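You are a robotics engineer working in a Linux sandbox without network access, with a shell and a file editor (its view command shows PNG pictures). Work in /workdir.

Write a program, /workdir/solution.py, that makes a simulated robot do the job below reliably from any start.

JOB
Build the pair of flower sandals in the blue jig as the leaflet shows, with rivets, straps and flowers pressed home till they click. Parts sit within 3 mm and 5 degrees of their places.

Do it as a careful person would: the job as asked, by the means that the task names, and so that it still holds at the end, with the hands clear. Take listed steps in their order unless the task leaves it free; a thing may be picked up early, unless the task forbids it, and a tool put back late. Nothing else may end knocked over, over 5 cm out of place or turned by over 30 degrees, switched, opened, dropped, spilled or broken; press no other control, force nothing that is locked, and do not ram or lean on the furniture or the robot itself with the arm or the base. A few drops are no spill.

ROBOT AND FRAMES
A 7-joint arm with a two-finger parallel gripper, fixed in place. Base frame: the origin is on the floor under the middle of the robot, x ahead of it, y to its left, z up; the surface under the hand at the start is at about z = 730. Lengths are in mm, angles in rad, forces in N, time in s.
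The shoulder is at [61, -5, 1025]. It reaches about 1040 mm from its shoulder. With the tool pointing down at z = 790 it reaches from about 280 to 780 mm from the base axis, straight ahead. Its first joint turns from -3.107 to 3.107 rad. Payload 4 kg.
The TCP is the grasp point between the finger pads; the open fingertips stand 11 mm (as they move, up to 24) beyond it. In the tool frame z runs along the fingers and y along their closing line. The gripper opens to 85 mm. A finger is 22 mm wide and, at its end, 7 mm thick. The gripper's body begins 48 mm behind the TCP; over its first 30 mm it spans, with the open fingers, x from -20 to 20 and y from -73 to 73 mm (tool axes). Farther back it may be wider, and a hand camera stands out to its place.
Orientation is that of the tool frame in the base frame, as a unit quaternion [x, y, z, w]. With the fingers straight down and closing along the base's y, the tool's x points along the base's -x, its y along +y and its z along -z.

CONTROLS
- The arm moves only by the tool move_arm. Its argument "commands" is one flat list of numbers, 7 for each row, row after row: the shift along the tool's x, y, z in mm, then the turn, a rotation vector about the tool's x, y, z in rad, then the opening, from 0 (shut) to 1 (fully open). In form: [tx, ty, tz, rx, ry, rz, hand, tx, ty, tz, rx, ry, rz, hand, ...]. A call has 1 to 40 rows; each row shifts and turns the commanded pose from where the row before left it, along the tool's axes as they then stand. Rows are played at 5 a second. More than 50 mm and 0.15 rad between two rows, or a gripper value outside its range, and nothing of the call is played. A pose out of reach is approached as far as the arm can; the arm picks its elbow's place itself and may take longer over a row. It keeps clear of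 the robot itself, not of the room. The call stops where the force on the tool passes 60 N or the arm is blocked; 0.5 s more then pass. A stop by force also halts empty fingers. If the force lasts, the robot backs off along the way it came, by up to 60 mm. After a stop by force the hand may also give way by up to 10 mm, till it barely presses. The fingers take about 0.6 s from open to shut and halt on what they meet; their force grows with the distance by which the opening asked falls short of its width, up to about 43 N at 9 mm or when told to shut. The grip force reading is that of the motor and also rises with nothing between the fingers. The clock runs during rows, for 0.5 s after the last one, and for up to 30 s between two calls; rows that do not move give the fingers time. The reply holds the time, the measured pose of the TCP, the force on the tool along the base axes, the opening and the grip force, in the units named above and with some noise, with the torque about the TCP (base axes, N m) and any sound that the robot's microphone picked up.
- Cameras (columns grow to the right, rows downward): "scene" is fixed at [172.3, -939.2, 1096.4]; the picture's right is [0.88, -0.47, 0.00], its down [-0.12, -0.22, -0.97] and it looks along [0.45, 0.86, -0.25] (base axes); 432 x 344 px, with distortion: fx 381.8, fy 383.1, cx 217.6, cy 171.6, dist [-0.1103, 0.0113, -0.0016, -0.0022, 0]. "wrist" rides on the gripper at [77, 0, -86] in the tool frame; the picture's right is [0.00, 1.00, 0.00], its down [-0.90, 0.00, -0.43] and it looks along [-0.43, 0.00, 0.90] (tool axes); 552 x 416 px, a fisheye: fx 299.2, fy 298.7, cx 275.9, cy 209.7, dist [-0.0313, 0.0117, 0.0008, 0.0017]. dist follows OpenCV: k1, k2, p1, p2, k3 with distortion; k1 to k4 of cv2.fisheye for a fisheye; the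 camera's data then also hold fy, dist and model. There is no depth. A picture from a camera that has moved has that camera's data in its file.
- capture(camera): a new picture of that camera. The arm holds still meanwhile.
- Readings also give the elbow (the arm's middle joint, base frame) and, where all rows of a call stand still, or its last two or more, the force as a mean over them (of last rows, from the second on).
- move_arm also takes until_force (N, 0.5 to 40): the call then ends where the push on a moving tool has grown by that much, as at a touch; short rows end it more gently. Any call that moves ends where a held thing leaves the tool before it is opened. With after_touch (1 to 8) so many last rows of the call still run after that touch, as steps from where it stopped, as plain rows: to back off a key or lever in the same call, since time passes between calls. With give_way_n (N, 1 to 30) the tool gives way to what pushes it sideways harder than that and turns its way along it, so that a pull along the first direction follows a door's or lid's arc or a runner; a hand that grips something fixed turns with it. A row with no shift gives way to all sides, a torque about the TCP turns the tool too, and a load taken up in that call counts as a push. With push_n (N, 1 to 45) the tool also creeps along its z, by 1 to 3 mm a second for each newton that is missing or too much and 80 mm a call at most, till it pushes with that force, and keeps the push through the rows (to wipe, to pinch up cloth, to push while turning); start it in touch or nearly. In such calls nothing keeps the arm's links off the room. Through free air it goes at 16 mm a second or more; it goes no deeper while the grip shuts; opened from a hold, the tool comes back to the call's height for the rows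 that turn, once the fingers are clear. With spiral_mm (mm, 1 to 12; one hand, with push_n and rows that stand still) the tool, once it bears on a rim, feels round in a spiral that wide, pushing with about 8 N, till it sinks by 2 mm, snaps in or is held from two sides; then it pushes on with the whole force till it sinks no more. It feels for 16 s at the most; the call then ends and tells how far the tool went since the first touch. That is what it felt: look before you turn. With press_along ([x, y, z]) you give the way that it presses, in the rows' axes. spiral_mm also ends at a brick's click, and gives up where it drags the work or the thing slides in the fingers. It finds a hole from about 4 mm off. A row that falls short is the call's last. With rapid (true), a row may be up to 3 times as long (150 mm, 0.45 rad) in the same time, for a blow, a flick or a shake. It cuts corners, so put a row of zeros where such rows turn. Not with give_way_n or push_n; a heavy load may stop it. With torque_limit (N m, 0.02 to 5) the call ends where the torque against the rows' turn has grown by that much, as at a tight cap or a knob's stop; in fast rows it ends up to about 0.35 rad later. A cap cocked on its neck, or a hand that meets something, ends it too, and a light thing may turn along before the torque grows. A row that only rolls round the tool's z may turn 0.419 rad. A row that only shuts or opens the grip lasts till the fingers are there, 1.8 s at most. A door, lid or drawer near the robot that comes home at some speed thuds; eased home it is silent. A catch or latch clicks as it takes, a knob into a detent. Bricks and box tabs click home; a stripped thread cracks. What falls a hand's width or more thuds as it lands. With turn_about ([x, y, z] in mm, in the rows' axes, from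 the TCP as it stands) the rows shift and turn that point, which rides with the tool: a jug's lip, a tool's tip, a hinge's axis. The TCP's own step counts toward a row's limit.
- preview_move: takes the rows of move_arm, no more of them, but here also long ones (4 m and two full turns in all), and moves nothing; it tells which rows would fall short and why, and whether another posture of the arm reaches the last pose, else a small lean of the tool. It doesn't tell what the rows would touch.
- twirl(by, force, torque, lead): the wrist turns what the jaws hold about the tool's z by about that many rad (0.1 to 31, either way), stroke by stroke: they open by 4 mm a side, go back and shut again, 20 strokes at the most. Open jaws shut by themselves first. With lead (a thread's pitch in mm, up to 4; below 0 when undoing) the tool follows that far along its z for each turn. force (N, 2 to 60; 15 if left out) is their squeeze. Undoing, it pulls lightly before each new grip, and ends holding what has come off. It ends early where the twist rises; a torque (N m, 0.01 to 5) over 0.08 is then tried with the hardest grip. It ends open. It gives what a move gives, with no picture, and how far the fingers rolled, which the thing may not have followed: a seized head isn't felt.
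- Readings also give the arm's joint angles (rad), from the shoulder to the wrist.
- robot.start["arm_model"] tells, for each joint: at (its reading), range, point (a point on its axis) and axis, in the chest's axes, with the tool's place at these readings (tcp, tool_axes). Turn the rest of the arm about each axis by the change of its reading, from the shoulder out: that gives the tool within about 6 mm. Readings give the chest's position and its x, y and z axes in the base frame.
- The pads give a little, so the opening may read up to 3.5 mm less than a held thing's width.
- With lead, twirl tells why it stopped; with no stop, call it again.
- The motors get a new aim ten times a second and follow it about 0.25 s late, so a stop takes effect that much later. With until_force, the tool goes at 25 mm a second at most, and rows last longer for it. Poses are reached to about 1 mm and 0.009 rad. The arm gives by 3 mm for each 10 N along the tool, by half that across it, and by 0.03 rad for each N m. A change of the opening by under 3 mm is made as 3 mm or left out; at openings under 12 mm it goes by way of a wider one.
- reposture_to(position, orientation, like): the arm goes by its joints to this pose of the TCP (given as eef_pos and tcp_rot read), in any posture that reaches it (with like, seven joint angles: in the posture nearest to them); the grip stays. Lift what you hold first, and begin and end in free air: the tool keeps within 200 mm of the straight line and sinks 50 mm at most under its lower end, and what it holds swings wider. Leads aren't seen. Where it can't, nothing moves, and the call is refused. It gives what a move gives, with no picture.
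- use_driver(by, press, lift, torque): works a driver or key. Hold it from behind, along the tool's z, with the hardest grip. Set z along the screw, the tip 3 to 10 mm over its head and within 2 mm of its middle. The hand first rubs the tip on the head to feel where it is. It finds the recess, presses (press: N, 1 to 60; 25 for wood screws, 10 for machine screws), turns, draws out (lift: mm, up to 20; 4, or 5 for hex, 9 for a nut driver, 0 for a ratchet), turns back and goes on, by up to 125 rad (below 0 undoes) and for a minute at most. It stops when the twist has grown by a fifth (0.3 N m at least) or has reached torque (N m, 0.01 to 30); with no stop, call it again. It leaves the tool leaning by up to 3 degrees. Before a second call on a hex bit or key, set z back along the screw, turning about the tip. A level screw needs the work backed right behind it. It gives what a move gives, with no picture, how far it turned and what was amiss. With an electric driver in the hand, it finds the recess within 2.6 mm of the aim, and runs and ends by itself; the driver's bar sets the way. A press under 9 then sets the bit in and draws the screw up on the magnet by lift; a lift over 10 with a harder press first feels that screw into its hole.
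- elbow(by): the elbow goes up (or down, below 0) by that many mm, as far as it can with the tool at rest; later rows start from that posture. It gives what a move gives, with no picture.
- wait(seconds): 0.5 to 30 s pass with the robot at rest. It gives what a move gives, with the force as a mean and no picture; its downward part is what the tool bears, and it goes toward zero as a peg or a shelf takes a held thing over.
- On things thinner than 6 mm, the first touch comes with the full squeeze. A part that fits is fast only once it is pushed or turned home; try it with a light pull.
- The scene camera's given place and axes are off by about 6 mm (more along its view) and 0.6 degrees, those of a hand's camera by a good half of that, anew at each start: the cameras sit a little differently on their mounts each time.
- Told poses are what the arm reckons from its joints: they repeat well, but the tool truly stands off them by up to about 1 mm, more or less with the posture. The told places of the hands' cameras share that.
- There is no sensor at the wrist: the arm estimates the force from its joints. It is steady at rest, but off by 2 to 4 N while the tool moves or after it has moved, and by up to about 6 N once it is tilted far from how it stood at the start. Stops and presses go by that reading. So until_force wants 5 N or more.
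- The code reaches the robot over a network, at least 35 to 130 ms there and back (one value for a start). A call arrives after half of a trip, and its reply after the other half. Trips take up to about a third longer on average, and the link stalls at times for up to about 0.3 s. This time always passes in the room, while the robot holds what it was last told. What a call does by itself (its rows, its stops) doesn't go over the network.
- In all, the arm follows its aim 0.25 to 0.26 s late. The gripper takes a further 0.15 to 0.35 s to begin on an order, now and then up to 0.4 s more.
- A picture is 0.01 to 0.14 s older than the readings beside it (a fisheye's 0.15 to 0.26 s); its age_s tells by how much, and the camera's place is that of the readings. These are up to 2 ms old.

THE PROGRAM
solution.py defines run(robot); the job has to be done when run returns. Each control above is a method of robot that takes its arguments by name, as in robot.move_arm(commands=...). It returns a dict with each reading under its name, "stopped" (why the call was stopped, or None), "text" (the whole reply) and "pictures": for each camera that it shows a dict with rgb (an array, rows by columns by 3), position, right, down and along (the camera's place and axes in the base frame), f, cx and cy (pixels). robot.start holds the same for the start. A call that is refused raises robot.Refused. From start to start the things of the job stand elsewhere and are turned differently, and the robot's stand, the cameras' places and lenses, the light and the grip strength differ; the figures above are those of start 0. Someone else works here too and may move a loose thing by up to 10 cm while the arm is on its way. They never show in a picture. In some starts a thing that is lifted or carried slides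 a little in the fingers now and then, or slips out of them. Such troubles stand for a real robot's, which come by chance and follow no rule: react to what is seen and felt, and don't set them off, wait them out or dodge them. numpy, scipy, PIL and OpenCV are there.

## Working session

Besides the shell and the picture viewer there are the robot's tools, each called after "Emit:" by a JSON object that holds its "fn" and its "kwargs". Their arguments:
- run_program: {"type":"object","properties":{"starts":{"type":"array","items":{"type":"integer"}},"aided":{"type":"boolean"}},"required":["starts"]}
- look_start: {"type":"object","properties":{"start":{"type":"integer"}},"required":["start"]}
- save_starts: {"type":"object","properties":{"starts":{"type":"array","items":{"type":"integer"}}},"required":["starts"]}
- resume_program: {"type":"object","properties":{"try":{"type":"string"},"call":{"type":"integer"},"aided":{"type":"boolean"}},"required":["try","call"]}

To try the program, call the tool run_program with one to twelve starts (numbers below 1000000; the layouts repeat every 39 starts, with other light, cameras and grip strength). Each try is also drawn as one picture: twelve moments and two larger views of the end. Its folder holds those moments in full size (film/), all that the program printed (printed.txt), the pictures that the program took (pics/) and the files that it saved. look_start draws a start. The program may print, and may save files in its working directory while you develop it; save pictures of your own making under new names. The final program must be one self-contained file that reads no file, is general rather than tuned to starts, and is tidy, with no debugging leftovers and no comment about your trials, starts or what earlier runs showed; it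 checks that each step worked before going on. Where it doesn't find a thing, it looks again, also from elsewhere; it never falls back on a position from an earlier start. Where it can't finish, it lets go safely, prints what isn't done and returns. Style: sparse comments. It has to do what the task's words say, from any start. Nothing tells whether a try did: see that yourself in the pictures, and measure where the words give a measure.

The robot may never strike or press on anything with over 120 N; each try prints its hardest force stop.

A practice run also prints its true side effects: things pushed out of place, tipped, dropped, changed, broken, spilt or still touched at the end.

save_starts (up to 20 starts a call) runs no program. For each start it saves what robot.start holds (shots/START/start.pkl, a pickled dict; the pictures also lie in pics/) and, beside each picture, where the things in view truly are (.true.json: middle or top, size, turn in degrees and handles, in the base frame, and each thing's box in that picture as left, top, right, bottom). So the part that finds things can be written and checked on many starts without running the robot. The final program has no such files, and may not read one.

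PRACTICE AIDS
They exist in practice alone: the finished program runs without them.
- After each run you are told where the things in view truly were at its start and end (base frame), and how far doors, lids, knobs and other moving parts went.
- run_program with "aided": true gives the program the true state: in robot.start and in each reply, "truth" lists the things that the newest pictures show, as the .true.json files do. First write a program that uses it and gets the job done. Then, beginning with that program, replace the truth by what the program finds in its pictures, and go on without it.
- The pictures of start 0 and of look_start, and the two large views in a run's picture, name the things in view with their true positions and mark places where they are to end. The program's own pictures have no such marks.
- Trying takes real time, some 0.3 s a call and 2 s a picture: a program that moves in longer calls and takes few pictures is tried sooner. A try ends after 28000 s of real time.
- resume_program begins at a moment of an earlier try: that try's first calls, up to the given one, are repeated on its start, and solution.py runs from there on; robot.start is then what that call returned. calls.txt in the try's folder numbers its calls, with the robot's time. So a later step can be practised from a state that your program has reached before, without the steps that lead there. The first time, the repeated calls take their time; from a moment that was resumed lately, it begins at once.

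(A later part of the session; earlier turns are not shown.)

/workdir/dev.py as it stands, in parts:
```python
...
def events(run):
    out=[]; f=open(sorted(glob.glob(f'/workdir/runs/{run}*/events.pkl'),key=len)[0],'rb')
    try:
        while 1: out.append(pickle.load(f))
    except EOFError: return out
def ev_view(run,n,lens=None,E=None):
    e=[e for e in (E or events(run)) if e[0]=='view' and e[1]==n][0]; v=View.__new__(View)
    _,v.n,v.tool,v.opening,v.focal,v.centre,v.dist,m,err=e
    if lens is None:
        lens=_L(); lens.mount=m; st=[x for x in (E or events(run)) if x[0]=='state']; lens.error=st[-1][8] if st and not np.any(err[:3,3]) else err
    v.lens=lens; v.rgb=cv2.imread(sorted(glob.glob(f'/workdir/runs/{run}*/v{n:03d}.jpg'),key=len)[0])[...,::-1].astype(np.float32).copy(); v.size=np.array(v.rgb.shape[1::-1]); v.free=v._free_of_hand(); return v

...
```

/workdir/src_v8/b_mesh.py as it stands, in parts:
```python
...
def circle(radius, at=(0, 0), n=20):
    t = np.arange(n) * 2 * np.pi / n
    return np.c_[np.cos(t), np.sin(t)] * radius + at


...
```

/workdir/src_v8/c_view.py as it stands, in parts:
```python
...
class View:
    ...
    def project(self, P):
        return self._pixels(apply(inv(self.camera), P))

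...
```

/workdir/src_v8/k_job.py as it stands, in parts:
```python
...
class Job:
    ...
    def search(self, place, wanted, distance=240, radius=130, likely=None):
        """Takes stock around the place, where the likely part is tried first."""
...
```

```bash
cd /workdir; grep -c leant runs/046_*/log.txt; grep -n "toe strap\|flower" runs/046_start144/log.txt | head -30 | cut -c1-170; N=$(grep -n "pick ('flower'" runs/046_start144/log.txt | head -1 | cut -d: -f1); sed -n "$((N-30)),$((N+110))p" runs/046_start144/log.txt | cut -c1-170
```

```text
runs/046_start141/log.txt:0
runs/046_start142/log.txt:0
runs/046_start143/log.txt:0
runs/046_start144/log.txt:0
runs/046_start145/log.txt:0
runs/046_start146/log.txt:0
runs/046_start147/log.txt:0
runs/046_start156/log.txt:0
runs/046_start160/log.txt:0
runs/046_start163/log.txt:0
runs/046_start166/log.txt:0
runs/046_start170/log.txt:0
4:  67 c45 stock v7 ALL gone [] new ["('rivet', 0) [504.  52. 743.] t2 0.74", "('rivet', 0) [428. 143. 742.] t1 0.78", "('rivet', 0) [548.  10. 742.] t2 0.82", "('rivet',
274: 779 c614 == STEP left toe strap q [ 0.1  0.8 -0.1  1.3  0.1  1.1 -0.2] wall 1484
275: 779 c614  pick ('toe strap', 0) final [506.4 326.5 766.1] yaw 1 pitch -0 w49 g8 -> [651.1 200.5 797.1] yaw -0 pitch 0
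276: 785 c620   refit v103 ('toe strap', 0) 0.64 [506.7 325.9 739.2] y0.0 t0.0 moved [0.5 0.2 0.9] [ 1.6 -0.3 -0.7] 
290: 815 c647 == STEP right toe strap q [ 0.3  0.9 -0.1  1.   0.   1.2 -0.4] wall 1572
291: 815 c647  pick ('toe strap', 0) stage [479.3 -25.9 762.8] yaw -6 pitch -44 w49 g8 -> [619.  -81.5 764.5] yaw -120 pitch 40
292: 825 c653   refit v107 ('toe strap', 0) 0.57 [455.3 -24.5 746.8] y173.5 t86.0 moved [-0.6 -0.4  1.3] [ 1.   1.7 -1. ] 
297: 841 c664  pick ('toe strap', 0) final [611.4 -94.3 767.1] yaw 60 pitch 0 w49 g8 -> [651.1 111.2 796.9] yaw 1 pitch 0
298: 850 c670   refit v110 ('toe strap', 0) 0.61 [611.6 -94.1 739.1] y59.8 t0.0 moved [ 0.2  0.2 -0.2] [-0.   0.   0.1] 
312: 878 c695 == STEP left flower q [ 0.2  0.9 -0.   1.2  0.   1.1 -0.2] wall 1710
313: 878 c695  pick ('flower', 0) final [432.1 407.7 764.7] yaw 101 pitch 3 w25 g8 -> [651.3 200.7 829.6] yaw -0 pitch 0
314: 887 c701   refit v114 ('flower', 0) 0.81 [430.8 407.9 738.8] y42.2 t0.0 moved [-0.4 -0.9  0.9] [-2.4 -2.1  0.9] 
328: 919 c731 == STEP right flower q [ 0.3  0.9  0.   1.   0.   1.2 -0.3] wall 1798
329: 919 c731  pick ('flower', 0) stage [354.9  65.6 762.4] yaw -172 pitch 8 w25 g8 -> [471.6 265.7 763.7] yaw 90 pitch 60
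330: 938 c737   refit v118 ('flower', 0) 0.74 [363.7  59.9 735.7] y56.6 t49.9 moved [-1.8 -1.3 -0.5] [ 0.6  2.7 -1.8] 
335: 963 c754 stock v119 ('flower', 0) gone [] new ["('flower', 0) [410.  35. 744.] t4 0.70"] missing []
336: 963 c754   refit v121 ('flower', 0) 0.68 [410.   35.9 738.7] y13.9 t0.0 moved [0.4 0.9 0.8] [ 3.6 -1.9 -0. ] 
337: 963 c754  pick ('flower', 0) final [410.   35.9 764.7] yaw 74 pitch -0 w25 g8 -> [651.  111.1 828.6] yaw 0 pitch 0
338: 973 c760   refit v123 ('flower', 0) 0.70 [409.8  34.9 738.7] y13.1 t0.0 moved [-0.2 -1.  -0. ] [ 0.  -0.  -0.8] 
412:1091 c884  pick ('flower', 0) final [617.  -14.9 765.3] yaw 120 pitch 0 w25 g8 -> [651.6 110.7 828.6] yaw 1 pitch 0
413:1100 c890   refit v139 ('flower', 0) 0.68 [616.1 -15.2 738.4] y-58.1 t0.0 moved [-0.9 -0.3 -0.9] [-0.  -0.   1.5] 
487:1229 c1027  pick ('flower', 0) final [615.4 -14.2 765.3] yaw -60 pitch -0 w25 g8 -> [651.8 110.7 828.9] yaw 0 pitch 0
488:1236 c1033   refit v155 ('flower', 0) 0.72 [615.  -14.3 738.8] y179.5 t0.0 moved [-0.4 -0.1 -0.6] [ 0.  0. -0.] 
562:1346 c1145  pick ('flower', 0) final [615.3 -14.1 765.3] yaw -120 pitch -0 w25 g8 -> [651.9 110.6 828.6] yaw 1 pitch 0
563:1355 c1151   refit v171 ('flower', 0) 0.70 [615.5 -15.2 738.7] y-117.9 t0.0 moved [ 0.2 -1.1 -0.7] [ 0.  -0.   1.8] 
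637:1476 c1276  pick ('flower', 0) final [616.2 -13.8 765.3] yaw -59 pitch -0 w25 g8 -> [651.9 110.7 828.8] yaw 0 pitch 0
638:1483 c1282   refit v187 ('flower', 0) 0.72 [616.2 -14.1 738.9] y0.8 t0.0 moved [-0.  -0.3 -0.5] [0.  0.  0.1] 
712:1612 c1419  pick ('flower', 0) final [616.1 -14.4 765.3] yaw -60 pitch -0 w25 g8 -> [651.8 110.7 828.7] yaw 0 pitch 0
713:1621 c1425   refit v203 ('flower', 0) 0.71 [616.2 -14.4 738.8] y59.5 t0.0 moved [ 0.1  0.  -0.6] [ 0.   0.  -0.4] 
787:1733 c1541  pick ('flower', 0) final [615.9 -14.6 765.3] yaw -90 pitch -0 w25 g8 -> [652.  110.8 828.8] yaw 30 pitch 0
 803 c636   work v105 0.58/0.58 [ 0.4  0.2 -0.2] [ 0.  -0.3 -0.1] 0.39/0.67 [ 0.1 -0.  -0.1] [-0.  -0.   0.2]
 803 c636   seated True 0.62/0.90 [1.8 3.1 1.  0.4] 
 808 c640   settle [ 0.1 -0.3  0.3] [-0.2  0.1  0.1]
 810 c641   lower f6 left 8.6 STOP F[-1.   1.9  2.1] xy[-0.  0.] w0.0
 812 c645       ! move_arm ['heard: snap']
 814 c646   pushed [-2.7 -0.5 25.6] height 0.4 then [-0.9  0.6  2.9] snaps 9 w 0.0 39.1
 815 c647   press 47 met True snaps 9
 815 c647 == STEP right toe strap q [ 0.3  0.9 -0.1  1.   0.   1.2 -0.4] wall 1572
 815 c647  pick ('toe strap', 0) stage [479.3 -25.9 762.8] yaw -6 pitch -44 w49 g8 -> [619.  -81.5 764.5] yaw -120 pitch 40
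 825 c653   refit v107 ('toe strap', 0) 0.57 [455.3 -24.5 746.8] y173.5 t86.0 moved [-0.6 -0.4  1.3] [ 1.   1.7 -1. ] 
 828 c655   lower f8 left -1.8  F[-2.7  0.8  2.2] xy[-0.3  0.2] w65.2
 829 c656   grip 49.2 of 49.1 f21 off [-1.   0.2 -1.2] [-0.   0.1 -0.1]
 836 c660   held v108 True 0.68 0.69 0.68 0.68 0.68 0.69 0.49 0.69 0.68 0.53 [ 0.6 -0.4 -0. ] [-0.4  0.  -0. ] 
 838 c662   lower f8 left 9.9 STOP F[-1.8  0.7  2.3] xy[-0.2 -0. ] w49.2
 841 c664  pick ('toe strap', 0) final [611.4 -94.3 767.1] yaw 60 pitch 0 w49 g8 -> [651.1 111.2 796.9] yaw 1 pitch 0
 850 c670   refit v110 ('toe strap', 0) 0.61 [611.6 -94.1 739.1] y59.8 t0.0 moved [ 0.2  0.2 -0.2] [-0.   0.   0.1] 
 853 c672   lower f6 left -0.5  F[-0.8  0.2  0.8] xy[0.1 0.3] w64.4
 854 c673   grip 49.2 of 49.1 f19 off [-0.4  0.1 -0.3] [-0.3  0.  -0.1]
 859 c677   held v111 True 0.50 0.49 0.39 0.42 0.38 0.43 0.43 0.44 0.51 0.42 [-0.2 -0.2  0. ] [ 0.2 -0.4 -0. ] 
 859 c677   work v111 0.64/0.45 [-0.  -0.9  0.1] [-0.3 -0.2  0.2] 0.52/0.45 [0.  0.2 0. ] [ 0. -0.  0.]
 862 c680   settle [-0.  -0.1 -0.2] [0.3 0.4 0.1]
 864 c681   lower f6 left 5.3 STOP F[0.1 1.1 3.2] xy[0.3 0.6] w49.2
 867 c685   work v112 0.65/0.57 [ 0.1  0.2 -0.2] [-0.3 -0.3 -0.1] 0.41/0.67 [ 0.1 -0.1 -0. ] [ 0.  -0.  -0.1]
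 867 c685   seated True 0.65/0.89 [1.  2.9 0.5 0.6] 
 872 c689   settle [ 0.1 -0.   0.2] [0.2 0.  0. ]
 874 c690   lower f6 left 8.3 STOP F[-0.9  0.2  0.9] xy[ 0.2 -0.1] w0.0
 876 c693       ! move_arm ['heard: snap']
 878 c694   pushed [-3.3  1.9 20.6] height 0.0 then [-0.3  1.   2.5] snaps 10 w 0.0 39.0
 878 c695   press 47 met True snaps 10
 878 c695 == STEP left flower q [ 0.2  0.9 -0.   1.2  0.   1.1 -0.2] wall 1710
 878 c695  pick ('flower', 0) final [432.1 407.7 764.7] yaw 101 pitch 3 w25 g8 -> [651.3 200.7 829.6] yaw -0 pitch 0
 887 c701   refit v114 ('flower', 0) 0.81 [430.8 407.9 738.8] y42.2 t0.0 moved [-0.4 -0.9  0.9] [-2.4 -2.1  0.9] 
 890 c703   lower f6 left -0.1  F[-0.7  1.3  0.6] xy[0.5 0.5] w40.4
 891 c704   grip 24.8 of 24.8 f20 off [-0.5 -0.5 -0. ] [-0.2 -0.3  0.1]
 897 c708   held v115 True 0.61 0.61 0.61 0.35 0.37 [0.2 0.2 0. ] [0.2 0.  0.9] 
 897 c708   work v115 0.57/0.53 [-0.3  0.5 -0.2] [ 0.  -0.2 -0.1] 0.59/0.61 [0.3 0.3 0.2] [ 0. -0. -0.]
 903 c715   settle [ 0.7  0.3 -0.1] [ 0.1  0.3 -0.2]
 905 c716   lower f6 left 5.9 STOP F[-0.5  1.7  1.5] xy[0.  0.1] w24.8
 907 c720   work v116 0.56/0.57 [ 0.2 -0.1 -0.2] [-0.  -0.1 -0.1] 0.62/0.71 [-0.  -0.1  0.2] [ 0. -0. -0.]
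 907 c720   seated True 0.66/1.00 [0.3 2.2 0.3 0.8] 
 912 c724   settle [-0.  -0.2  0.4] [ 0.1 -0.2  0.2]
 914 c725   lower f6 left 8.9 STOP F[-0.8  0.9  1.6] xy[0.7 0.1] w0.0
 916 c729       ! move_arm ['heard: snap']
 918 c730   pushed [-3.2  0.1 27.1] height 0.9 then [-1.1  1.5  1.9] snaps 11 w 0.0 39.1
 919 c731   press 47 met True snaps 11
 919 c731 == STEP right flower q [ 0.3  0.9  0.   1.   0.   1.2 -0.3] wall 1798
 919 c731  pick ('flower', 0) stage [354.9  65.6 762.4] yaw -172 pitch 8 w25 g8 -> [471.6 265.7 763.7] yaw 90 pitch 60
 938 c737   refit v118 ('flower', 0) 0.74 [363.7  59.9 735.7] y56.6 t49.9 moved [-1.8 -1.3 -0.5] [ 0.6  2.7 -1.8] 
 942 c739   lower f6 left -0.8  F[-1.   1.4  0.4] xy[-0.9  0.1] w40.8
 943 c740   grip 25.2 of 24.8 f19 off [-0.7 -0.4 -0.8] [-0.   0.  -0.3]
 944 c742       ! move_arm ['stopped in row 7: the held thing left the tool; the commanded pose is now the measured one']
 947 c743  TROUBLE the part left the fingers [453. 117. 778.]
 963 c754 stock v119 ('flower', 0) gone [] new ["('flower', 0) [410.  35. 744.] t4 0.70"] missing []
 963 c754   refit v121 ('flower', 0) 0.68 [410.   35.9 738.7] y13.9 t0.0 moved [0.4 0.9 0.8] [ 3.6 -1.9 -0. ] 
 963 c754  pick ('flower', 0) final [410.   35.9 764.7] yaw 74 pitch -0 w25 g8 -> [651.  111.1 828.6] yaw 0 pitch 0
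 973 c760   refit v123 ('flower', 0) 0.70 [409.8  34.9 738.7] y13.1 t0.0 moved [-0.2 -1.  -0. ] [ 0.  -0.  -0.8] 
 976 c762   lower f6 left -0.4  F[ 0.6  0.4 -1. ] xy[-0.3  0.3] w40.8
 977 c763   grip 24.8 of 24.8 f18 off [-0.3  0.3  0.6] [ 0.2 -0.1  0.2]
 982 c767   held v124 True 0.59 0.59 0.58 0.29 0.25 [ 0.3 -0.5  0. ] [-0.1  0.3 -0.3] 
 982 c767   work v124 0.63/0.53 [ 0.2 -0.4 -0. ] [-0.3 -0.1  0.3] 0.59/0.63 [0.2 0.  0.2] [-0.  -0.  -0.1]
 983 c768   settle [-0.1  0.2  0.2] [ 0.2 -0.  -0.1]
 985 c769   lower f6 left 8.1 STOP F[-1.5  1.2  0.4] xy[-0.3  0.1] w24.8
 988 c773   held v125 True 0.58 0.58 0.58 0.25 0.24 [ 0.1 -0.  -0. ] [-0.1  0.1 -0.1] 
 988 c773   work v125 0.62/0.54 [0.1 0.1 0.2] [-0.3 -0.1 -0. ] 0.56/0.62 [0.1 0.1 0.3] [-0.  -0.  -0.1]
 988 c773   PECK [-0.3  0.1  4.1] sunk 2.9 -> [0.6 0. ]
 993 c780   settle [ 0.6 -0.3 -1.2] [ 0. -0.  0.]
 995 c781   lower f6 left 8.5 STOP F[-1.1  0.4 -0.7] xy[ 0.9 -0.1] w24.8
 998 c785   held v126 True 0.54 0.40 0.54 0.27 0.53 [ 0.1 -0.3 -0. ] [ 0.1 -0.1 -8. ] 
 998 c785   work v126 0.64/0.54 [-0.1 -0.  -0.1] [-0.3 -0.1  0. ] 0.54/0.63 [-0.  -0.1  0.1] [-0. -0. -0.]
 998 c785   PECK [ 1.5 -0.1  4.5] sunk 3.1 -> [ 0.4 -0.4]
1000 c787   settle [-0.1  0.  -0.2] [-0.   0.2  0.3]
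1002 c788   lower f6 left 8.6 STOP F[0.6 1.4 0.8] xy[0.5 0.1] w24.8
1005 c792   held v127 True 0.51 0.51 0.51 0.32 0.21 [-0.1  0.1  0. ] [ 0.1 -0.4  0.4] 
1005 c792   work v127 0.59/0.51 [ 0.1 -0.2  0.1] [-0.2  0.   0.1] 0.55/0.63 [-0.1 -0.1  0.1] [-0.  -0.1 -0.1]
1005 c792   PECK [ 0.9 -0.3  4.6] sunk 3.1 -> [0.4 0.6]
1007 c794   settle [-0.3  0.1 -0. ] [-0.  -0.1 -0.2]
1008 c795   lower f6 left 8.5 STOP F[-1.   1.1  1.6] xy[0.1 0.2] w24.8
1011 c799   held v128 True 0.54 0.54 0.54 0.29 0.33 [-0.1 -0.   0. ] [-0.  -0.3 -0.4] 
1011 c799   work v128 0.59/0.52 [-0.   0.3 -0.1] [-0.3  0.1  0. ] 0.54/0.63 [ 0.  -0.   0.1] [-0.  -0.  -0.1]
1011 c799   PECK [0.5 0.8 4.5] sunk 3.1 -> [ 0.  -0.6]
1013 c801   settle [-0.3  0.2 -0.3] [-0.   0.  -0.2]
1015 c802   lower f6 left 8.4 STOP F[-1.2  2.6  1.6] xy[ 0.  -0.7] w24.8
1018 c806   held v129 True 0.53 0.53 0.53 0.35 0.29 [-0.1  0.1  0.1] [-0.  -0.1 -0.7] 
1018 c806   work v129 0.59/0.51 [ 0.1 -0.1 -0. ] [-0.2  0.  -0. ] 0.54/0.62 [-0.1 -0.1  0.1] [-0.  -0.   0.1]
1018 c806   PECK [ 0.  -1.3  4.4] sunk 3.1 -> [-1.  -0.2]
1022 c811   settle [ 0.3 -0.2  0. ] [-0.1 -0.1  0.4]
1023 c812   lower f6 left 8.3 STOP F[-0.5  1.6  2. ] xy[-0.1 -0.2] w24.8
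1026 c816   held v130 True 0.53 0.53 0.53 0.21 0.22 [-0.1 -0.1  0.1] [ 0.2 -0.2  0.6] 
1026 c816   work v130 0.58/0.51 [ 0.1  0.  -0.2] [-0.2  0.   0. ] 0.54/0.63 [ 0.  -0.   0.1] [ 0.  -0.   0.1]
1026 c816   PECK [-1.1 -0.4  4.3] sunk 3.1 -> [-0.6  0.8]
1029 c819   settle [-0.3  0.2 -0.3] [ 0.1 -0.  -0.3]
1030 c820   lower f6 left 8.2 STOP F[0.  0.2 1.8] xy[-0.3  0.1] w24.4
1034 c824   held v131 True 0.54 0.54 0.54 0.37 0.29 [-0.   0.1  0.1] [ 0.2  0.2 -0.4] 
1034 c824   work v131 0.59/0.51 [-0.2  0.1 -0. ] [-0.2  0.1 -0. ] 0.54/0.61 [0.  0.  0.1] [-0.  -0.1  0. ]
1034 c824   PECK [-0.9  0.9  4.2] sunk 3.1 -> [ 0.2 -0.4]
1036 c827   settle [ 0.2 -0.  -0.5] [-0.2 -0.1  0.1]
1038 c828   lower f6 left 8.2 STOP F[-0.3  0.9  0. ] xy[ 0.9 -0.3] w24.4
1041 c832   held v132 True 0.56 0.56 0.57 0.25 0.25 [-0.  -0.   0.1] [ 0.1 -0.  -0.2] 
1041 c832   work v132 0.58/0.51 [ 0.1 -0.3 -0.2] [-0.2  0.1  0.1] 0.56/0.63 [-0.1 -0.1  0.2] [-0.  -0.1 -0. ]
1041 c832   PECK [ 1.1 -0.7  4.2] sunk 3.1 -> [ 0.  -0.4]
1044 c835   settle [-0.   0.1 -0.3] [-0.1 -0.1 -0.2]
1045 c836   lower f6 left 8.4 STOP F[-2.   0.6  1.5] xy[0.7 0.4] w24.4
1048 c840   held v133 True 0.52 0.52 0.52 0.28 0.27 [-0.   0.   0.1] [-0.1 -0.1 -0.1] 
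1048 c840   work v133 0.59/0.51 [0.  0.1 0.1] [-0.2  0.1 -0. ] 0.55/0.62 [0.  0.  0.1] [-0. -0.  0.]
1048 c840   PECK [ 0.7 -0.   4.4] sunk 3.1 -> [-0.2 -0.6]
1054 c847   settle [-0.  -0.4  0.2] [0.  0.3 0.2]
1055 c848   lower f6 left 8.1 STOP F[-0.9  0.6  0.2] xy[ 0.7 -0. ] w24.4
1059 c852   held v134 True 0.54 0.54 0.54 0.32 0.28 [-0.1 -0.1  0. ] [-0.  -0.3  0.5] 
1059 c852   work v134 0.58/0.51 [-0.1  0.1 -0.1] [-0.2  0.1 -0. ] 0.55/0.62 [-0.   0.1  0.1] [ 0. -0.  0.]
1059 c852   PECK [ 0.5 -0.6  4.1] sunk 3.1 -> [-0.2  0.8]
1060 c854   settle [-0.3  0.1 -0.4] [ 0.1  0.3 -0.3]
1062 c855   lower f6 left 8.1 STOP F[-0.4  1.8  1.1] xy[-0.   0.3] w24.4
1065 c859   held v135 True 0.57 0.57 0.57 0.31 0.24 [0.  0.  0.1] [ 0.1  0.1 -0.2] 
1065 c859   work v135 0.59/0.51 [ 0.2 -0.  -0. ] [-0.2  0.1  0. ] 0.55/0.62 [-0.  -0.   0.2] [ 0.  -0.  -0.1]
1065 c859   PECK [-0.2  1.1  4.1] sunk 3.1 -> [-0.6 -0.8]
1066 c860   settle [-0.3  0.  -0.1] [-0.3 -0.2  0.1]
1068 c861   lower f6 left 8.1 STOP F[0.  1.  0.6] xy[-0.1 -0.3] w24.4
1071 c865   held v136 True 0.55 0.54 0.55 0.31 0.29 [-0.  -0.   0.1] [ 0.1 -0.  -0.3] 
1071 c865   work v136 0.59/0.51 [ 0.1 -0.  -0. ] [-0.2  0.1 -0.1] 0.53/0.62 [-0.  -0.1  0.1] [-0. -0. -0.]
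1071 c865   PECK [-0.7 -1.1  4.1] sunk 3.1 -> [-1.4  0.2]
1075 c870   settle [-0.3  0.2 -0.2] [ 0.4 -0.1  0.1]
1077 c871   lower f6 left 7.7 STOP F[-1.9  1.4  0.7] xy[0.1 0.1] w24.4
1080 c875   held v137 True 0.54 0.54 0.54 0.34 0.33 [-0.1 -0.   0.1] [ 0.1 -0.1  0.3] 
1080 c875   work v137 0.58/0.51 [-0.3  0.1 -0.3] [-0.1  0.1  0.1] 0.54/0.62 [0.  0.  0.2] [-0. -0. -0.]
1080 c875   PECK [-1.3  0.3  3.7] sunk 3.1 -> [1.4 0.8]
1082 c878   settle [ 0.1  0.3 -0.1] [-0.1  0.  -0.2]
1084 c879   lower f6 left 8.0 STOP F[0.  0.6 0.6] xy[-0.1 -0.2] w24.4
1085 c880  PUT BACK
1089 c882   lower f6 left 7.0 STOP F[-0.4  1.1  1.7] xy[ 0.4 -0.4] w24.4
1091 c884  pick ('flower', 0) final [617.  -14.9 765.3] yaw 120 pitch 0 w25 g8 -> [651.6 110.7 828.6] yaw 1 pitch 0
1100 c890   refit v139 ('flower', 0) 0.68 [616.1 -15.2 738.4] y-58.1 t0.0 moved [-0.9 -0.3 -0.9] [-0.  -0.   1.5] 
1102 c892   lower f6 left -0.7  F[ 0.2  1.3 -0.7] xy[-0.1 -0.4] w40.8
1103 c893   grip 24.8 of 24.8 f20 off [0.2 0.2 0.6] [ 0.1 -0.1 -0. ]
1110 c897   held v140 True 0.58 0.59 0.58 0.26 0.33 [ 0.1 -0.4 -0.1] [-0.3  0.1 -0.1] 
1110 c897   work v140 0.64/0.54 [-0.1 -0.2  0.3] [-0.3 -0.2 -0.3] 0.55/0.62 [0.3 0.2 0.2] [-0. -0.  0.]
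1115 c904   settle [0.6 0.1 0.3] [ 0.3 -0.   0.2]
1117 c905   lower f6 left 7.7 STOP F[0.  1.6 0.3] xy[0.2 0.3] w24.8
1120 c909   held v141 True 0.57 0.58 0.57 0.24 0.27 [ 0.  -0.  -0.1] [ 0.2  0.  -0.2] 
1120 c909   work v141 0.65/0.53 [0.1 0.2 0.1] [-0.3 -0.1  0. ] 0.56/0.62 [ 0.2 -0.   0.1] [-0. -0. -0.]
1120 c909   PECK [0.2 0.3 3.7] sunk 2.5 -> [-0.6 -0.2]
1122 c911   settle [ 0.   0.1 -0.2] [-0.   0.1 -0.2]
```

```bash
cd /workdir && cat > t42.py <<'E'
import re,numpy as np,cv2
L=open('runs/046_start144/log.txt').read().split('\n')
P=[]
for l in L[328:]:
    m=re.search(r'PECK \[(.*?)\] sunk (\S+)',l)
    if m: P.append(list(map(float,m.group(1).split()))+[float(m.group(2))])
P=np.array(P); print(len(P), np.percentile(P[:,2],[0,5,25,50,75,95,100]), np.percentile(P[:,3],[0,50,100]))
im=np.full((700,700,3),255,np.uint8)
for g in range(-3,4):
    cv2.line(im,(350+100*g,0),(350+100*g,700),(200,200,200));cv2.line(im,(0,350+100*g),(700,350+100*g),(200,200,200))
for x,y,h,s in P:
    c=cv2.applyColorMap(np.uint8([[np.clip((h-2.5)/2.5*255,0,255)]]),cv2.COLORMAP_JET)[0,0]
    cv2.circle(im,(int(350+100*x),int(350-100*y)),5,tuple(map(int,c)),-1)
cv2.imwrite('/tmp/p.png',im)
E
python3 t42.py; python3 sv.py 400 3 046_144:115,124,125,140,141,156:70; grep -n "flower" src/e_parts.py src/b_mesh.py; sed -n 330,3000p runs/046_start144/log.txt | grep -v "settle\|PECK\|work v\|held v\|lower f6 left [78]" | cut -c1-150 | head -120
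```

```text
442 [2.8   3.5   3.8   4.    4.2   4.495 4.8  ] [2.5 3.  3.1]
src/e_parts.py:80:def flower_mesh():
src/e_parts.py:95:    'flower': flower_mesh()}.items()})
src/e_parts.py:127:    'flower': Kind(2, [(0, 1, 3.5, 9.3)], 4.1, (12, 0), turns=6, width=24.8, spins=(0, 12, -12, 24, -24))}
 938 c737   refit v118 ('flower', 0) 0.74 [363.7  59.9 735.7] y56.6 t49.9 moved [-1.8 -1.3 -0.5] [ 0.6  2.7 -1.8] 
 942 c739   lower f6 left -0.8  F[-1.   1.4  0.4] xy[-0.9  0.1] w40.8
 943 c740   grip 25.2 of 24.8 f19 off [-0.7 -0.4 -0.8] [-0.   0.  -0.3]
 944 c742       ! move_arm ['stopped in row 7: the held thing left the tool; the commanded pose is now the measured one']
 947 c743  TROUBLE the part left the fingers [453. 117. 778.]
 963 c754 stock v119 ('flower', 0) gone [] new ["('flower', 0) [410.  35. 744.] t4 0.70"] missing []
 963 c754   refit v121 ('flower', 0) 0.68 [410.   35.9 738.7] y13.9 t0.0 moved [0.4 0.9 0.8] [ 3.6 -1.9 -0. ] 
 963 c754  pick ('flower', 0) final [410.   35.9 764.7] yaw 74 pitch -0 w25 g8 -> [651.  111.1 828.6] yaw 0 pitch 0
 973 c760   refit v123 ('flower', 0) 0.70 [409.8  34.9 738.7] y13.1 t0.0 moved [-0.2 -1.  -0. ] [ 0.  -0.  -0.8] 
 976 c762   lower f6 left -0.4  F[ 0.6  0.4 -1. ] xy[-0.3  0.3] w40.8
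 977 c763   grip 24.8 of 24.8 f18 off [-0.3  0.3  0.6] [ 0.2 -0.1  0.2]
1085 c880  PUT BACK
1091 c884  pick ('flower', 0) final [617.  -14.9 765.3] yaw 120 pitch 0 w25 g8 -> [651.6 110.7 828.6] yaw 1 pitch 0
1100 c890   refit v139 ('flower', 0) 0.68 [616.1 -15.2 738.4] y-58.1 t0.0 moved [-0.9 -0.3 -0.9] [-0.  -0.   1.5] 
1102 c892   lower f6 left -0.7  F[ 0.2  1.3 -0.7] xy[-0.1 -0.4] w40.8
1103 c893   grip 24.8 of 24.8 f20 off [0.2 0.2 0.6] [ 0.1 -0.1 -0. ]
1223 c1023  PUT BACK
1229 c1027  pick ('flower', 0) final [615.4 -14.2 765.3] yaw -60 pitch -0 w25 g8 -> [651.8 110.7 828.9] yaw 0 pitch 0
1236 c1033   refit v155 ('flower', 0) 0.72 [615.  -14.3 738.8] y179.5 t0.0 moved [-0.4 -0.1 -0.6] [ 0.  0. -0.] 
1239 c1035   lower f6 left -1.2  F[-0.4  0.   0.3] xy[0.2 0.4] w40.8
1240 c1036   grip 24.8 of 24.8 f20 off [ 0.6  0.2 -0.3] [ 0.3  0.1 -0. ]
1249 c1044   lower f6 left 6.8 STOP F[-1.3  0.7  0.8] xy[0.5 0.4] w24.4
1255 c1050   lower f6 left 6.8 STOP F[-0.2  1.2  1.9] xy[ 0.1 -0.4] w24.4
1262 c1058   lower f6 left 6.8 STOP F[0.3 1.2 1. ] xy[ 0.2 -0.3] w24.4
1277 c1074   lower f6 left 6.8 STOP F[-0.6  1.2  0.6] xy[-0.1 -0.3] w24.4
1340 c1141  PUT BACK
1346 c1145  pick ('flower', 0) final [615.3 -14.1 765.3] yaw -120 pitch -0 w25 g8 -> [651.9 110.6 828.6] yaw 1 pitch 0
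1355 c1151   refit v171 ('flower', 0) 0.70 [615.5 -15.2 738.7] y-117.9 t0.0 moved [ 0.2 -1.1 -0.7] [ 0.  -0.   1.8] 
1357 c1153   lower f6 left -0.4  F[-0.1  0.9  0.1] xy[-0.1 -0.5] w40.4
1358 c1154   grip 24.8 of 24.8 f19 off [-0.6 -0.  -0.5] [ 0.2 -0.1  0.3]
1470 c1272  PUT BACK
1476 c1276  pick ('flower', 0) final [616.2 -13.8 765.3] yaw -59 pitch -0 w25 g8 -> [651.9 110.7 828.8] yaw 0 pitch 0
1483 c1282   refit v187 ('flower', 0) 0.72 [616.2 -14.1 738.9] y0.8 t0.0 moved [-0.  -0.3 -0.5] [0.  0.  0.1] 
1486 c1284   lower f6 left -0.1  F[-1.   0.5 -0.1] xy[ 0.4 -0.9] w40.8
1488 c1285   grip 24.8 of 24.8 f20 off [-0.8 -0.3 -0.2] [-0.3  0.1 -0.2]
1606 c1415  PUT BACK
1612 c1419  pick ('flower', 0) final [616.1 -14.4 765.3] yaw -60 pitch -0 w25 g8 -> [651.8 110.7 828.7] yaw 0 pitch 0
1621 c1425   refit v203 ('flower', 0) 0.71 [616.2 -14.4 738.8] y59.5 t0.0 moved [ 0.1  0.  -0.6] [ 0.   0.  -0.4] 
1623 c1427   lower f6 left -0.6  F[-0.9  1.5  0.4] xy[0.2 0.5] w40.8
1625 c1428   grip 24.8 of 24.8 f19 off [ 0.5  0.7 -0.4] [-0.3  0.1  0.1]
1726 c1537  PUT BACK
1733 c1541  pick ('flower', 0) final [615.9 -14.6 765.3] yaw -90 pitch -0 w25 g8 -> [652.  110.8 828.8] yaw 30 pitch 0
1740 c1547   refit v219 ('flower', 0) 0.71 [615.2 -14.7 738.9] y119.4 t0.0 moved [-0.7 -0.1 -0.4] [ 0.  -0.  -0.7] 
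1743 c1549   lower f6 left -0.5  F[ 0.5  0.9 -0.2] xy[0.1 0.3] w40.8
1744 c1550   grip 24.8 of 24.8 f20 off [ 0.3 -0.  -0.3] [ 0.3 -0.  -0.4]
1852 c1665  PUT BACK
1852 c1666       ! move_arm ['stopped in row 6: the held thing left the tool; the commanded pose is now the measured one']
1855 c1667  TROUBLE the part left the fingers [617. -15. 759.]
1867 c1678 stock v234 ('flower', 0) gone [] new ["('flower', 0) [631.  18. 745.] t6 0.71"] missing []
1867 c1678   refit v236 ('flower', 0) 0.71 [630.8  18.2 739.3] y92.8 t0.0 moved [-0.3 -0.8 -0. ] [-5.8  2.3 -0.3] 
1867 c1678  pick ('flower', 0) final [630.8  18.2 765.3] yaw 63 pitch 0 w25 g8 -> [651.7 111.2 828.5] yaw 30 pitch 0
1878 c1684   refit v238 ('flower', 0) 0.71 [630.1  18.  738.6] y92.6 t0.0 moved [-0.7 -0.1 -0.7] [-0.   0.  -0.2] 
1880 c1686   lower f6 left -0.1  F[ 0.1  1.5 -0.9] xy[-0.3 -0.2] w40.8
1881 c1687   grip 24.8 of 24.8 f19 off [-0.6  0.4  0.3] [-0.  -0.2  0.1]
1984 c1797  PUT BACK
1988 c1799   lower f6 left 6.7 STOP F[0.8 0.5 0.4] xy[ 0.9 -0.6] w24.8
1990 c1801  pick ('flower', 0) final [617.4 -14.9 765.3] yaw -30 pitch 0 w25 g8 -> [651.7 111.3 828.5] yaw 30 pitch 0
1997 c1807   refit v254 ('flower', 0) 0.72 [617.8 -14.9 739.1] y60.1 t0.0 moved [ 0.4  0.1 -0.3] [0.  0.  0.1] 
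2000 c1809   lower f6 left -0.2  F[ 1.5  2.2 -0.3] xy[-1.1  0.7] w40.8
2001 c1810   grip 24.8 of 24.8 f20 off [ 0.2  0.5 -0.3] [ 0.1 -0.2  0.3]
2117 c1938  PUT BACK
2123 c1942  pick ('flower', 0) final [616.9 -14.4 765.3] yaw -30 pitch 0 w25 g8 -> [651.8 110.7 828.6] yaw 30 pitch 0
2130 c1948   refit v270 ('flower', 0) 0.73 [616.9 -14.5 738.9] y120.9 t0.0 moved [ 0.  -0.1 -0.5] [0.  0.  0.8] 
2132 c1950   lower f6 left -0.3  F[-1.  -0.9  0.1] xy[-0.1  0.5] w40.4
2134 c1951   grip 24.8 of 24.8 f19 off [ 0.2  0.3 -0.3] [ 0.2 -0.4 -0. ]
2250 c2080  PUT BACK
2256 c2084  pick ('flower', 0) final [616.4 -14.5 765.3] yaw -90 pitch -0 w25 g8 -> [651.8 111.5 828.4] yaw 30 pitch 0
2265 c2090   refit v286 ('flower', 0) 0.70 [616.8 -14.7 738.8] y-179.4 t0.0 moved [ 0.5 -0.1 -0.6] [ 0.  -0.   0.4] 
2268 c2092   lower f6 left -0.0  F[-1.4  0.3  0.1] xy[-0.1 -0.1] w40.8
2269 c2093   grip 24.8 of 24.8 f19 off [-0.  -0.1  0.3] [ 0.  -0.   0.1]
2380 c2211  PUT BACK
2384 c2213   lower f6 left 6.8 STOP F[ 0.1 -0.1  0. ] xy[0.2 0.1] w24.8
2387 c2215  pick ('flower', 0) final [616.9 -14.2 765.3] yaw -30 pitch -0 w25 g8 -> [651.9 111.2 828.5] yaw 30 pitch 0
2393 c2221   refit v302 ('flower', 0) 0.74 [617.8 -14.2 739. ] y-60.0 t0.0 moved [ 0.9  0.  -0.4] [0.  0.  0.2] 
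2396 c2223   lower f6 left 0.1  F[ 0.2  0.7 -1.2] xy[0.8 0.3] w40.8
2397 c2224   grip 24.8 of 24.8 f19 off [-0.4  0.8  0.3] [-0.2  0.3 -0.2]
2506 c2342  PUT BACK
2512 c2346  pick ('flower', 0) final [618.6  -9.4 765.8] yaw 60 pitch -15 w25 g8 -> [657.1 111.2 829. ] yaw -0 pitch -15
2519 c2352   refit v318 ('flower', 0) 0.72 [616.  -13.6 738.8] y-0.7 t0.0 moved [ 0.1  0.5 -0.6] [-0.   0.  -0.6] 
2521 c2354   lower f6 left -0.1  F[-1.4 -0.5  0. ] xy[0.5 0.4] w40.8
2522 c2355   grip 24.8 of 24.8 f19 off [-0.7 -0.2  0.2] [ 0.1 -0.1 -0.1]
2631 c2472  PUT BACK
2637 c2476  pick ('flower', 0) final [618.2 -10.2 765.8] yaw -120 pitch 15 w25 g8 -> [646.6 110.8 829.1] yaw 0 pitch 15
2647 c2482   refit v334 ('flower', 0) 0.67 [615.  -15.  739.2] y-60.2 t0.0 moved [-0.5 -0.3 -0.2] [ 0. -0. -0.] 
2650 c2484   lower f6 left -0.1  F[-2.4  0.4  0.2] xy[ 0.2 -0.2] w40.8
2651 c2485   grip 24.8 of 24.8 f20 off [0.1 0.1 0.1] [0.2 0.1 0.2]
2767 c2612  PUT BACK
2774 c2616  pick ('flower', 0) final [612.9 -10.  765.8] yaw -60 pitch 15 w25 g8 -> [647.5 110.9 829. ] yaw -0 pitch 15
2780 c2622   refit v350 ('flower', 0) 0.67 [615.8 -14.6 739. ] y59.5 t0.0 moved [ 0.3  0.1 -0.4] [ 0.   0.  -0.5] 
2783 c2624   lower f6 left -0.3  F[0.3 0.3 0.2] xy[-0.6  0. ] w40.8
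2784 c2625   grip 24.8 of 24.8 f20 off [-0.1 -0.2  0.3] [ 0.1 -0.2 -0. ]
2888 c2738  PUT BACK
2894 c2742  pick ('flower', 0) final [621.6 -13.  765.8] yaw 29 pitch -15 w25 g8 -> [658.  110.8 829.1] yaw -0 pitch -15
2901 c2748   refit v366 ('flower', 0) 0.71 [616.9 -15.3 738.7] y148.6 t0.0 moved [ 0.   0.4 -0.7] [-0.   0.  -0.9] 
2903 c2750   lower f6 left -0.5  F[-1.2  1.1 -0.2] xy[0.5 0.8] w40.4
2904 c2751   grip 24.8 of 24.8 f19 off [-0.5  0.5  0.4] [-0.   0.   0.2]
3014 c2871  PUT BACK
3020 c2875  pick ('flower', 0) final [613.   -9.8 765.8] yaw -59 pitch 15 w25 g8 -> [646.7 110.4 829.1] yaw 0 pitch 15
3027 c2881   refit v382 ('flower', 0) 0.66 [615.9 -14.5 739. ] y121.1 t0.0 moved [ 0.2 -0.1 -0.4] [0.  0.  0.5] 
3030 c2883   lower f6 left -0.0  F[-1.4  0.6  0.5] xy[ 0.2 -0.1] w40.8
3031 c2884   grip 24.8 of 24.8 f20 off [-0.1  0.2  0. ] [ 0.  -0.  -0.3]
3142 c3006  PUT BACK
3149 c3010  pick ('flower', 0) final [611.2 -11.1 765.8] yaw 150 pitch -15 w25 g8 -> [658.4 111.  829. ] yaw -0 pitch -15
3157 c3016   refit v398 ('flower', 0) 0.74 [615.3 -14.7 738.9] y-148.7 t0.0 moved [-0.5 -0.9 -0.5] [-0.   0.   1.4] 
3160 c3018   lower f6 left -0.6  F[-0.9  0.4 -0.1] xy[ 0.3 -0.3] w40.4
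3161 c3019   grip 24.8 of 24.8 f19 off [ 0.6  1.1 -0.4] [-0.3 -0.1  0.2]
3285 c3149  PUT BACK
3291 c3153  pick ('flower', 0) final [619.1  -9.4 765.8] yaw 61 pitch -15 w25 g8 -> [657.4 110.6 829. ] yaw 1 pitch -15
3298 c3159   refit v414 ('flower', 0) 0.74 [616.3 -13.4 739.1] y60.9 t0.0 moved [-0.2  0.7 -0.3] [-0.   0.   0.2] 
3300 c3161   lower f6 left -0.4  F[-0.5  0.5  0.6] xy[ 0.4 -0.7] w40.8
3302 c3162   grip 24.8 of 24.8 f19 off [ 0.4 -0.7 -0.3] [0.1 0.1 0.1]
3405 c3273  PUT BACK
3411 c3277  pick ('flower', 0) final [614.2  -9.6 765.8] yaw 120 pitch -15 w25 g8 -> [657.  111.2 828.8] yaw 0 pitch -15
3419 c3283   refit v430 ('flower', 0) 0.63 [616.5 -14.5 739.3] y0.2 t0.0 moved [-0.5 -0.3 -0.1] [-0.  -0.  -0.1] 
3422 c3285   lower f6 left -0.4  F[-0.5  0.4  0.2] xy[-0.7 -0.4] w40.4
3424 c3286   grip 24.8 of 24.8 f19 off [-0.3  0.6 -0.2] [ 0.3 -0.3  0.1]
3542 c3414  PUT BACK
3548 c3418  pick ('flower', 0) final [613.8  -9.9 765.8] yaw -59 pitch 15 w25 g8 -> [646.7 110.9 829.1] yaw 0 pitch 15
3556 c3424   refit v446 ('flower', 0) 0.67 [616.4 -14.9 739. ] y-119.5 t0.0 moved [-0.1 -0.4 -0.3] [ 0.   0.  -0.2] 
3559 c3426   lower f6 left 0.5  F[-1.2  0.3  0.4] xy[-0.3 -0.3] w40.8
```

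View /tmp/p.png

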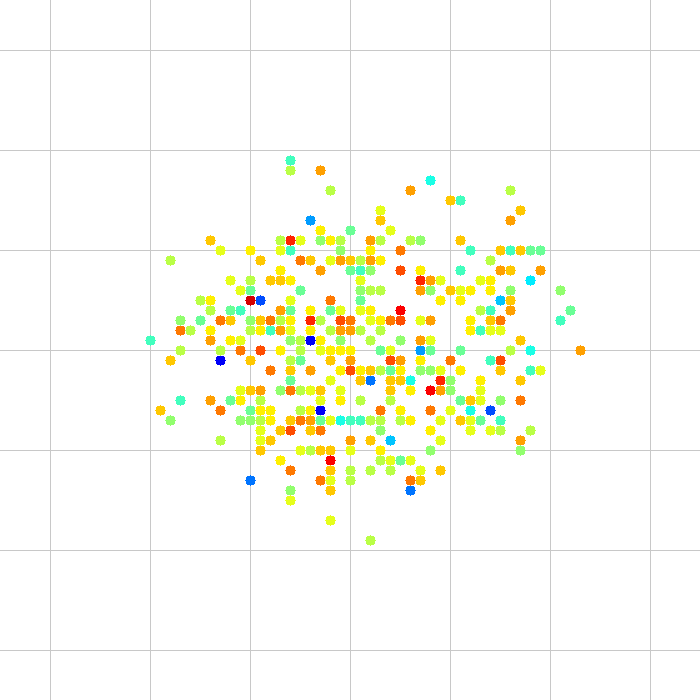

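View /tmp/m.png

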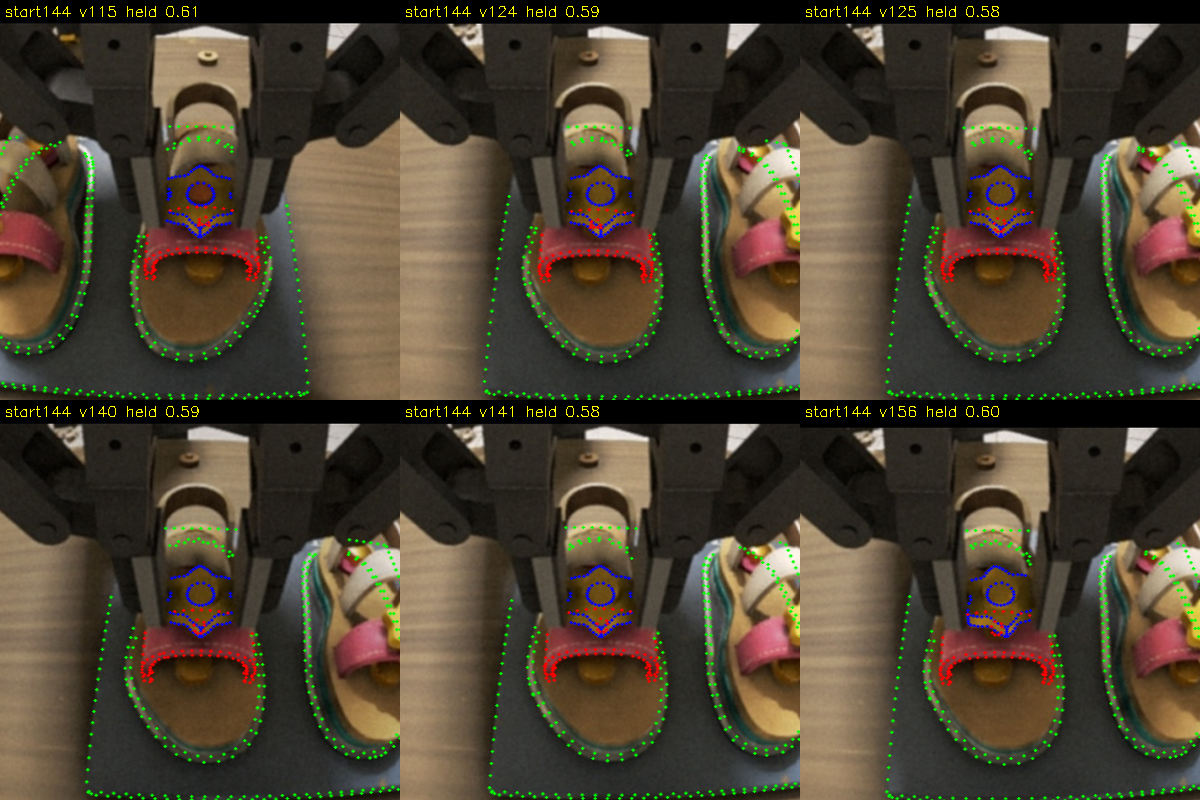

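```bash
cd /workdir && cat sv.py; sed -n 72,165p src/e_parts.py; python3 - <<'E'
import cv2,numpy as np
from dev import *
run='046_start144'; E=events(run)
tiles=[]
for v,p in ((113,(430.8,407.9,745)),(114,(430.8,407.9,745)),(117,(363.7,59.9,742)),(118,(363.7,59.9,742)),(119,(410,35,745)),(120,(410,35,745)),(122,(410,35,745)),(123,(410,35,745))):
    V=ev_view(run,v) if ev_view.__code__.co_argcount==2 else ev_view(run,E,v)
    uv=V.project(np.array([p],float))[0]
    im=cv2.imread(f'runs/{run}/v{v:03d}.jpg')
    c=cv2.getRectSubPix(im,(100,100),tuple(map(float,uv[:2])))
    tiles.append(cv2.resize(c,(300,300),interpolation=cv2.INTER_CUBIC))
cv2.imwrite('/tmp/m.png',np.vstack([np.hstack(tiles[:4]),np.hstack(tiles[4:])]))
E
```

```text
# python3 sv.py size ncols run:n[,n..][:half] ...   overlays of the logged fits
from dev import *
ims=[]; size=int(sys.argv[1])
COL={'held':(255,0,0),'jig':(0,255,0),'below':(0,0,255),'seated':(255,0,255),'refit':(255,0,0),'stock':(255,0,0)}
for a in sys.argv[3:]:
    run,ns,*half=a.split(':'); run=run.replace('_','_start')+'/'; run=run[:-1]; E=pickle_events=None
    d=glob.glob(f'/workdir/runs/{run}')[0]; E=[]; f=open(d+'/events.pkl','rb')
    try:
        while 1: E.append(pickle.load(f))
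    except EOFError: pass
    for n in map(int,ns.split(',')):
        v=ev_view(run,n,None,E); F=[e for e in E if e[0]=='fit' and n in e[4]]; F=[e for e in F if e[1] not in ('jig','below')]+[e for e in F if e[1] in ('jig','below')]
        pts=[(outline(v,MESHES[e[2]] if e[2] else JIG,e[3])[::1+(e[1] in ('jig','below'))],COL[e[1]]) for e in F if not os.environ.get('BARE')]
        if F: m=MESHES[F[0][2]] if F[0][2] else JIG; ctr=apply(F[0][3],m.centre); h=m.radius*1.15+10
        else: ctr=apply(v.camera,(0,0,200)); h=130
        ims.append(crop(v,ctr,float(half[0]) if half else h,size,pts,f'{run[4:]} v{n} '+(f'{F[0][1]} {F[0][5]:.2f}' if F else '')))
grid(ims,int(sys.argv[2]),'/tmp/m.png')


def heel_mesh():
    profile = np.array([(6, 17.25), (-1, 17.25), (-7.9, 17.0), (-14.9, 15.2), (-21.9, 10.0), (-25.7, 0)])
    path = smooth(np.vstack([profile, profile[-2::-1] * (1, -1)]), 21, False)
    return Mesh([band(path, np.full(21, 26.0), np.full(21, 39.5), [0, 1, 2]), *tabs(17.25, 11.6, 26)])


def flower_mesh():
    star = circle(1, n=24) * np.tile([13.8, 11.7, 9.9, 11.7], 6)[:, None]
    hub, heart = prism(circle(4.5, n=12), 0, 3.5), lathe([(4.7, 9.3), (4.2, 10.8), (2, 12)], n=12)
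    return Mesh([hub, prism(star, 3.5, 9.3), heart], 1.5, tint=YELLOW)


JIG = jig_mesh()
MESHES = {(kind, side): sole_mesh(kind, side) for kind in ('outsole', 'midsole', 'footbed') for side in (1, -1)}
MESHES.update({(kind, 0): mesh for kind, mesh in {
    'cushion': Mesh([prism(circle(14.5, n=28), 0, 4)], 2.5, [ring(circle(4.6, n=12), 4)], PINK),
    'rivet': Mesh([lathe([(4.2, 5), (4.2, 0), (7.7, 0), (7.7, 6.2), (5, 7.4), (2, 8)])], 1.5, tint=YELLOW),
    'heel strap': heel_mesh(),
    'instep strap': arch_mesh([(17.25, 8), (17.1, 15), (16, 26), (12.8, 36.9), (7.3, 43.3), (0, 44.6)], 14.1, (13.5, 16.3)),
    'toe strap': arch_mesh([(22.9, 8), (22.5, 14), (20.3, 21.9), (15.2, 28.1), (7.9, 31), (0, 31.7)], 15.8, (15, 19),
                           [lathe([(2, 33.4), (2, 37.5)], n=8)], PINK),
    'flower': flower_mesh()}.items()})
CLOSE_UPS = {**MESHES, **{('midsole', side): midsole_face(side) for side in (1, -1)}}


@dataclasses.dataclass
class Kind:
    """What is known about a sort of part."""
    count: int
    patches: list           # where the pads may take it: x, half length, z low, z high
    entry: float            # the height over its seat at which it meets the work
    press: tuple            # the height and the opening of the fingertips that press it home
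    short: float = 1.5      # the height over its seat at which it is let go
    rests: tuple = (0,)     # how it can lie: degrees tilted back about y
    turns: int = 1          # how many turns about z look alike; 0 if round
    squash: float = 0.0     # how much narrower it gets in the grip
    clicks: bool = True
    clasped: bool = False   # it has no top to press on, and is pushed home in the grip
    width: float = None
    least_score: float = 0.5
    spins: tuple = (0,)     # the degrees by which it may have rolled between the fingers


SOLE_PATCHES = [(-12, 6, 0, 8), (-28, 6, 0, 8), (27, 6, 0, 8)]
KINDS = {
    'outsole': Kind(1, SOLE_PATCHES, 4.3, (LAYER, 0), 3, squash=11, clicks=False),
    'midsole': Kind(1, SOLE_PATCHES, 24, (LAYER, 0), squash=6, clicks=False),
    'footbed': Kind(1, SOLE_PATCHES, 16, (LAYER, 0), clicks=False),
    'cushion': Kind(2, [(0, 1, 0, 4)], 8, (4, 14), 1.8, turns=0, clicks=False, width=29),
    'rivet': Kind(4, [(0, 1, 0, 6.5)], 4, (8, 0), turns=0, width=15.9),
    'heel strap': Kind(2, [(0, 5.5, 6, 36)], 8, (21, 50), rests=(50,), clasped=True, width=38.6, least_score=0.46),
    'instep strap': Kind(2, [(0, 6.5, 0, 18)], 8, (46.3, 0), rests=(86, -86, 0), turns=2, width=37.6, least_score=0.43),
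    'toe strap': Kind(2, [(0, 7, 0, 15)], 8, (37.5, 0), rests=(86, -86, 0), turns=2, width=49.1, least_score=0.43),
    'flower': Kind(2, [(0, 1, 3.5, 9.3)], 4.1, (12, 0), turns=6, width=24.8, spins=(0, 12, -12, 24, -24))}


def grounded(mesh, T):
    """The mesh turned as in T, with its middle over the origin and its lowest point at that level."""
    return shift(*-apply(T, mesh.centre)[:2], -apply(T, mesh.V)[:, 2].min()) @ T


class Part:
    def __init__(self, key, T, score=0.0, evidence=0.0):
        self.key, self.pose, self.score, self.evidence = key, T, score, evidence
        self.name, self.kind, self.mesh, self.close_up = key[0], KINDS[key[0]], MESHES[key], CLOSE_UPS[key]
        self.inspected = self.retried = False

    @property
    def centre(self):
        return apply(self.pose, self.mesh.centre)

    def turned(self, w):
        """Its pose after the turn w about its middle."""
        return shift(*self.centre) @ pose(R=rotation(w)) @ shift(*-self.centre) @ self.pose

    def nearby(self):
        return [self.turned(0.2 * axis) for axis in (EX, -EX, EY, -EY, EZ, -EZ)] + [shift(z=z) @ self.pose for z in (-7, 7)]

    def to_rest(self):
        """The least turn that lays it in one of the ways that it can lie."""
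        up = max((self.pose[:3, :3] @ turn(EY, rest)[:3, 2] for rest in self.kind.rests), key=lambda v: v[2])
        return unit(cross(up, EZ) + 1e-9 * EX) * np.arccos(np.clip(up[2], -1, 1))

    def misfit(self, seat):
        """How far it is from the seat: sideways and upward in mm, tilted and turned in degrees."""
        T, turns = inv(seat) @ self.pose, self.kind.turns
        turned = ((heading(T[:3, 0]) * turns + 180) % 360 - 180) / max(turns, 1)
        return np.hypot(T[0, 3], T[1, 3]), T[2, 3], tilt(T), abs(turned)

    def is_over(self, seat):
        aside, high, tilted, turned = self.misfit(seat)
        return aside < 3.2 and -4 < high < self.kind.entry + 2 and tilted < 9 and turned < 3.8Traceback (most recent call last):
  File "<stdin>", line 6, in <module>
  File "/workdir/dev.py", line 45, in ev_view
    e=[e for e in (E or events(run)) if e[0]=='view' and e[1]==n][0]; v=View.__new__(View)
      ~~~~~~~~~~~~~~~~~~~~~~~~~~~~~~~~~~~~~~~~~~~~~~~~~~~~~~~~~~~^^^
IndexError: list index out of range
```

View /tmp/m.png

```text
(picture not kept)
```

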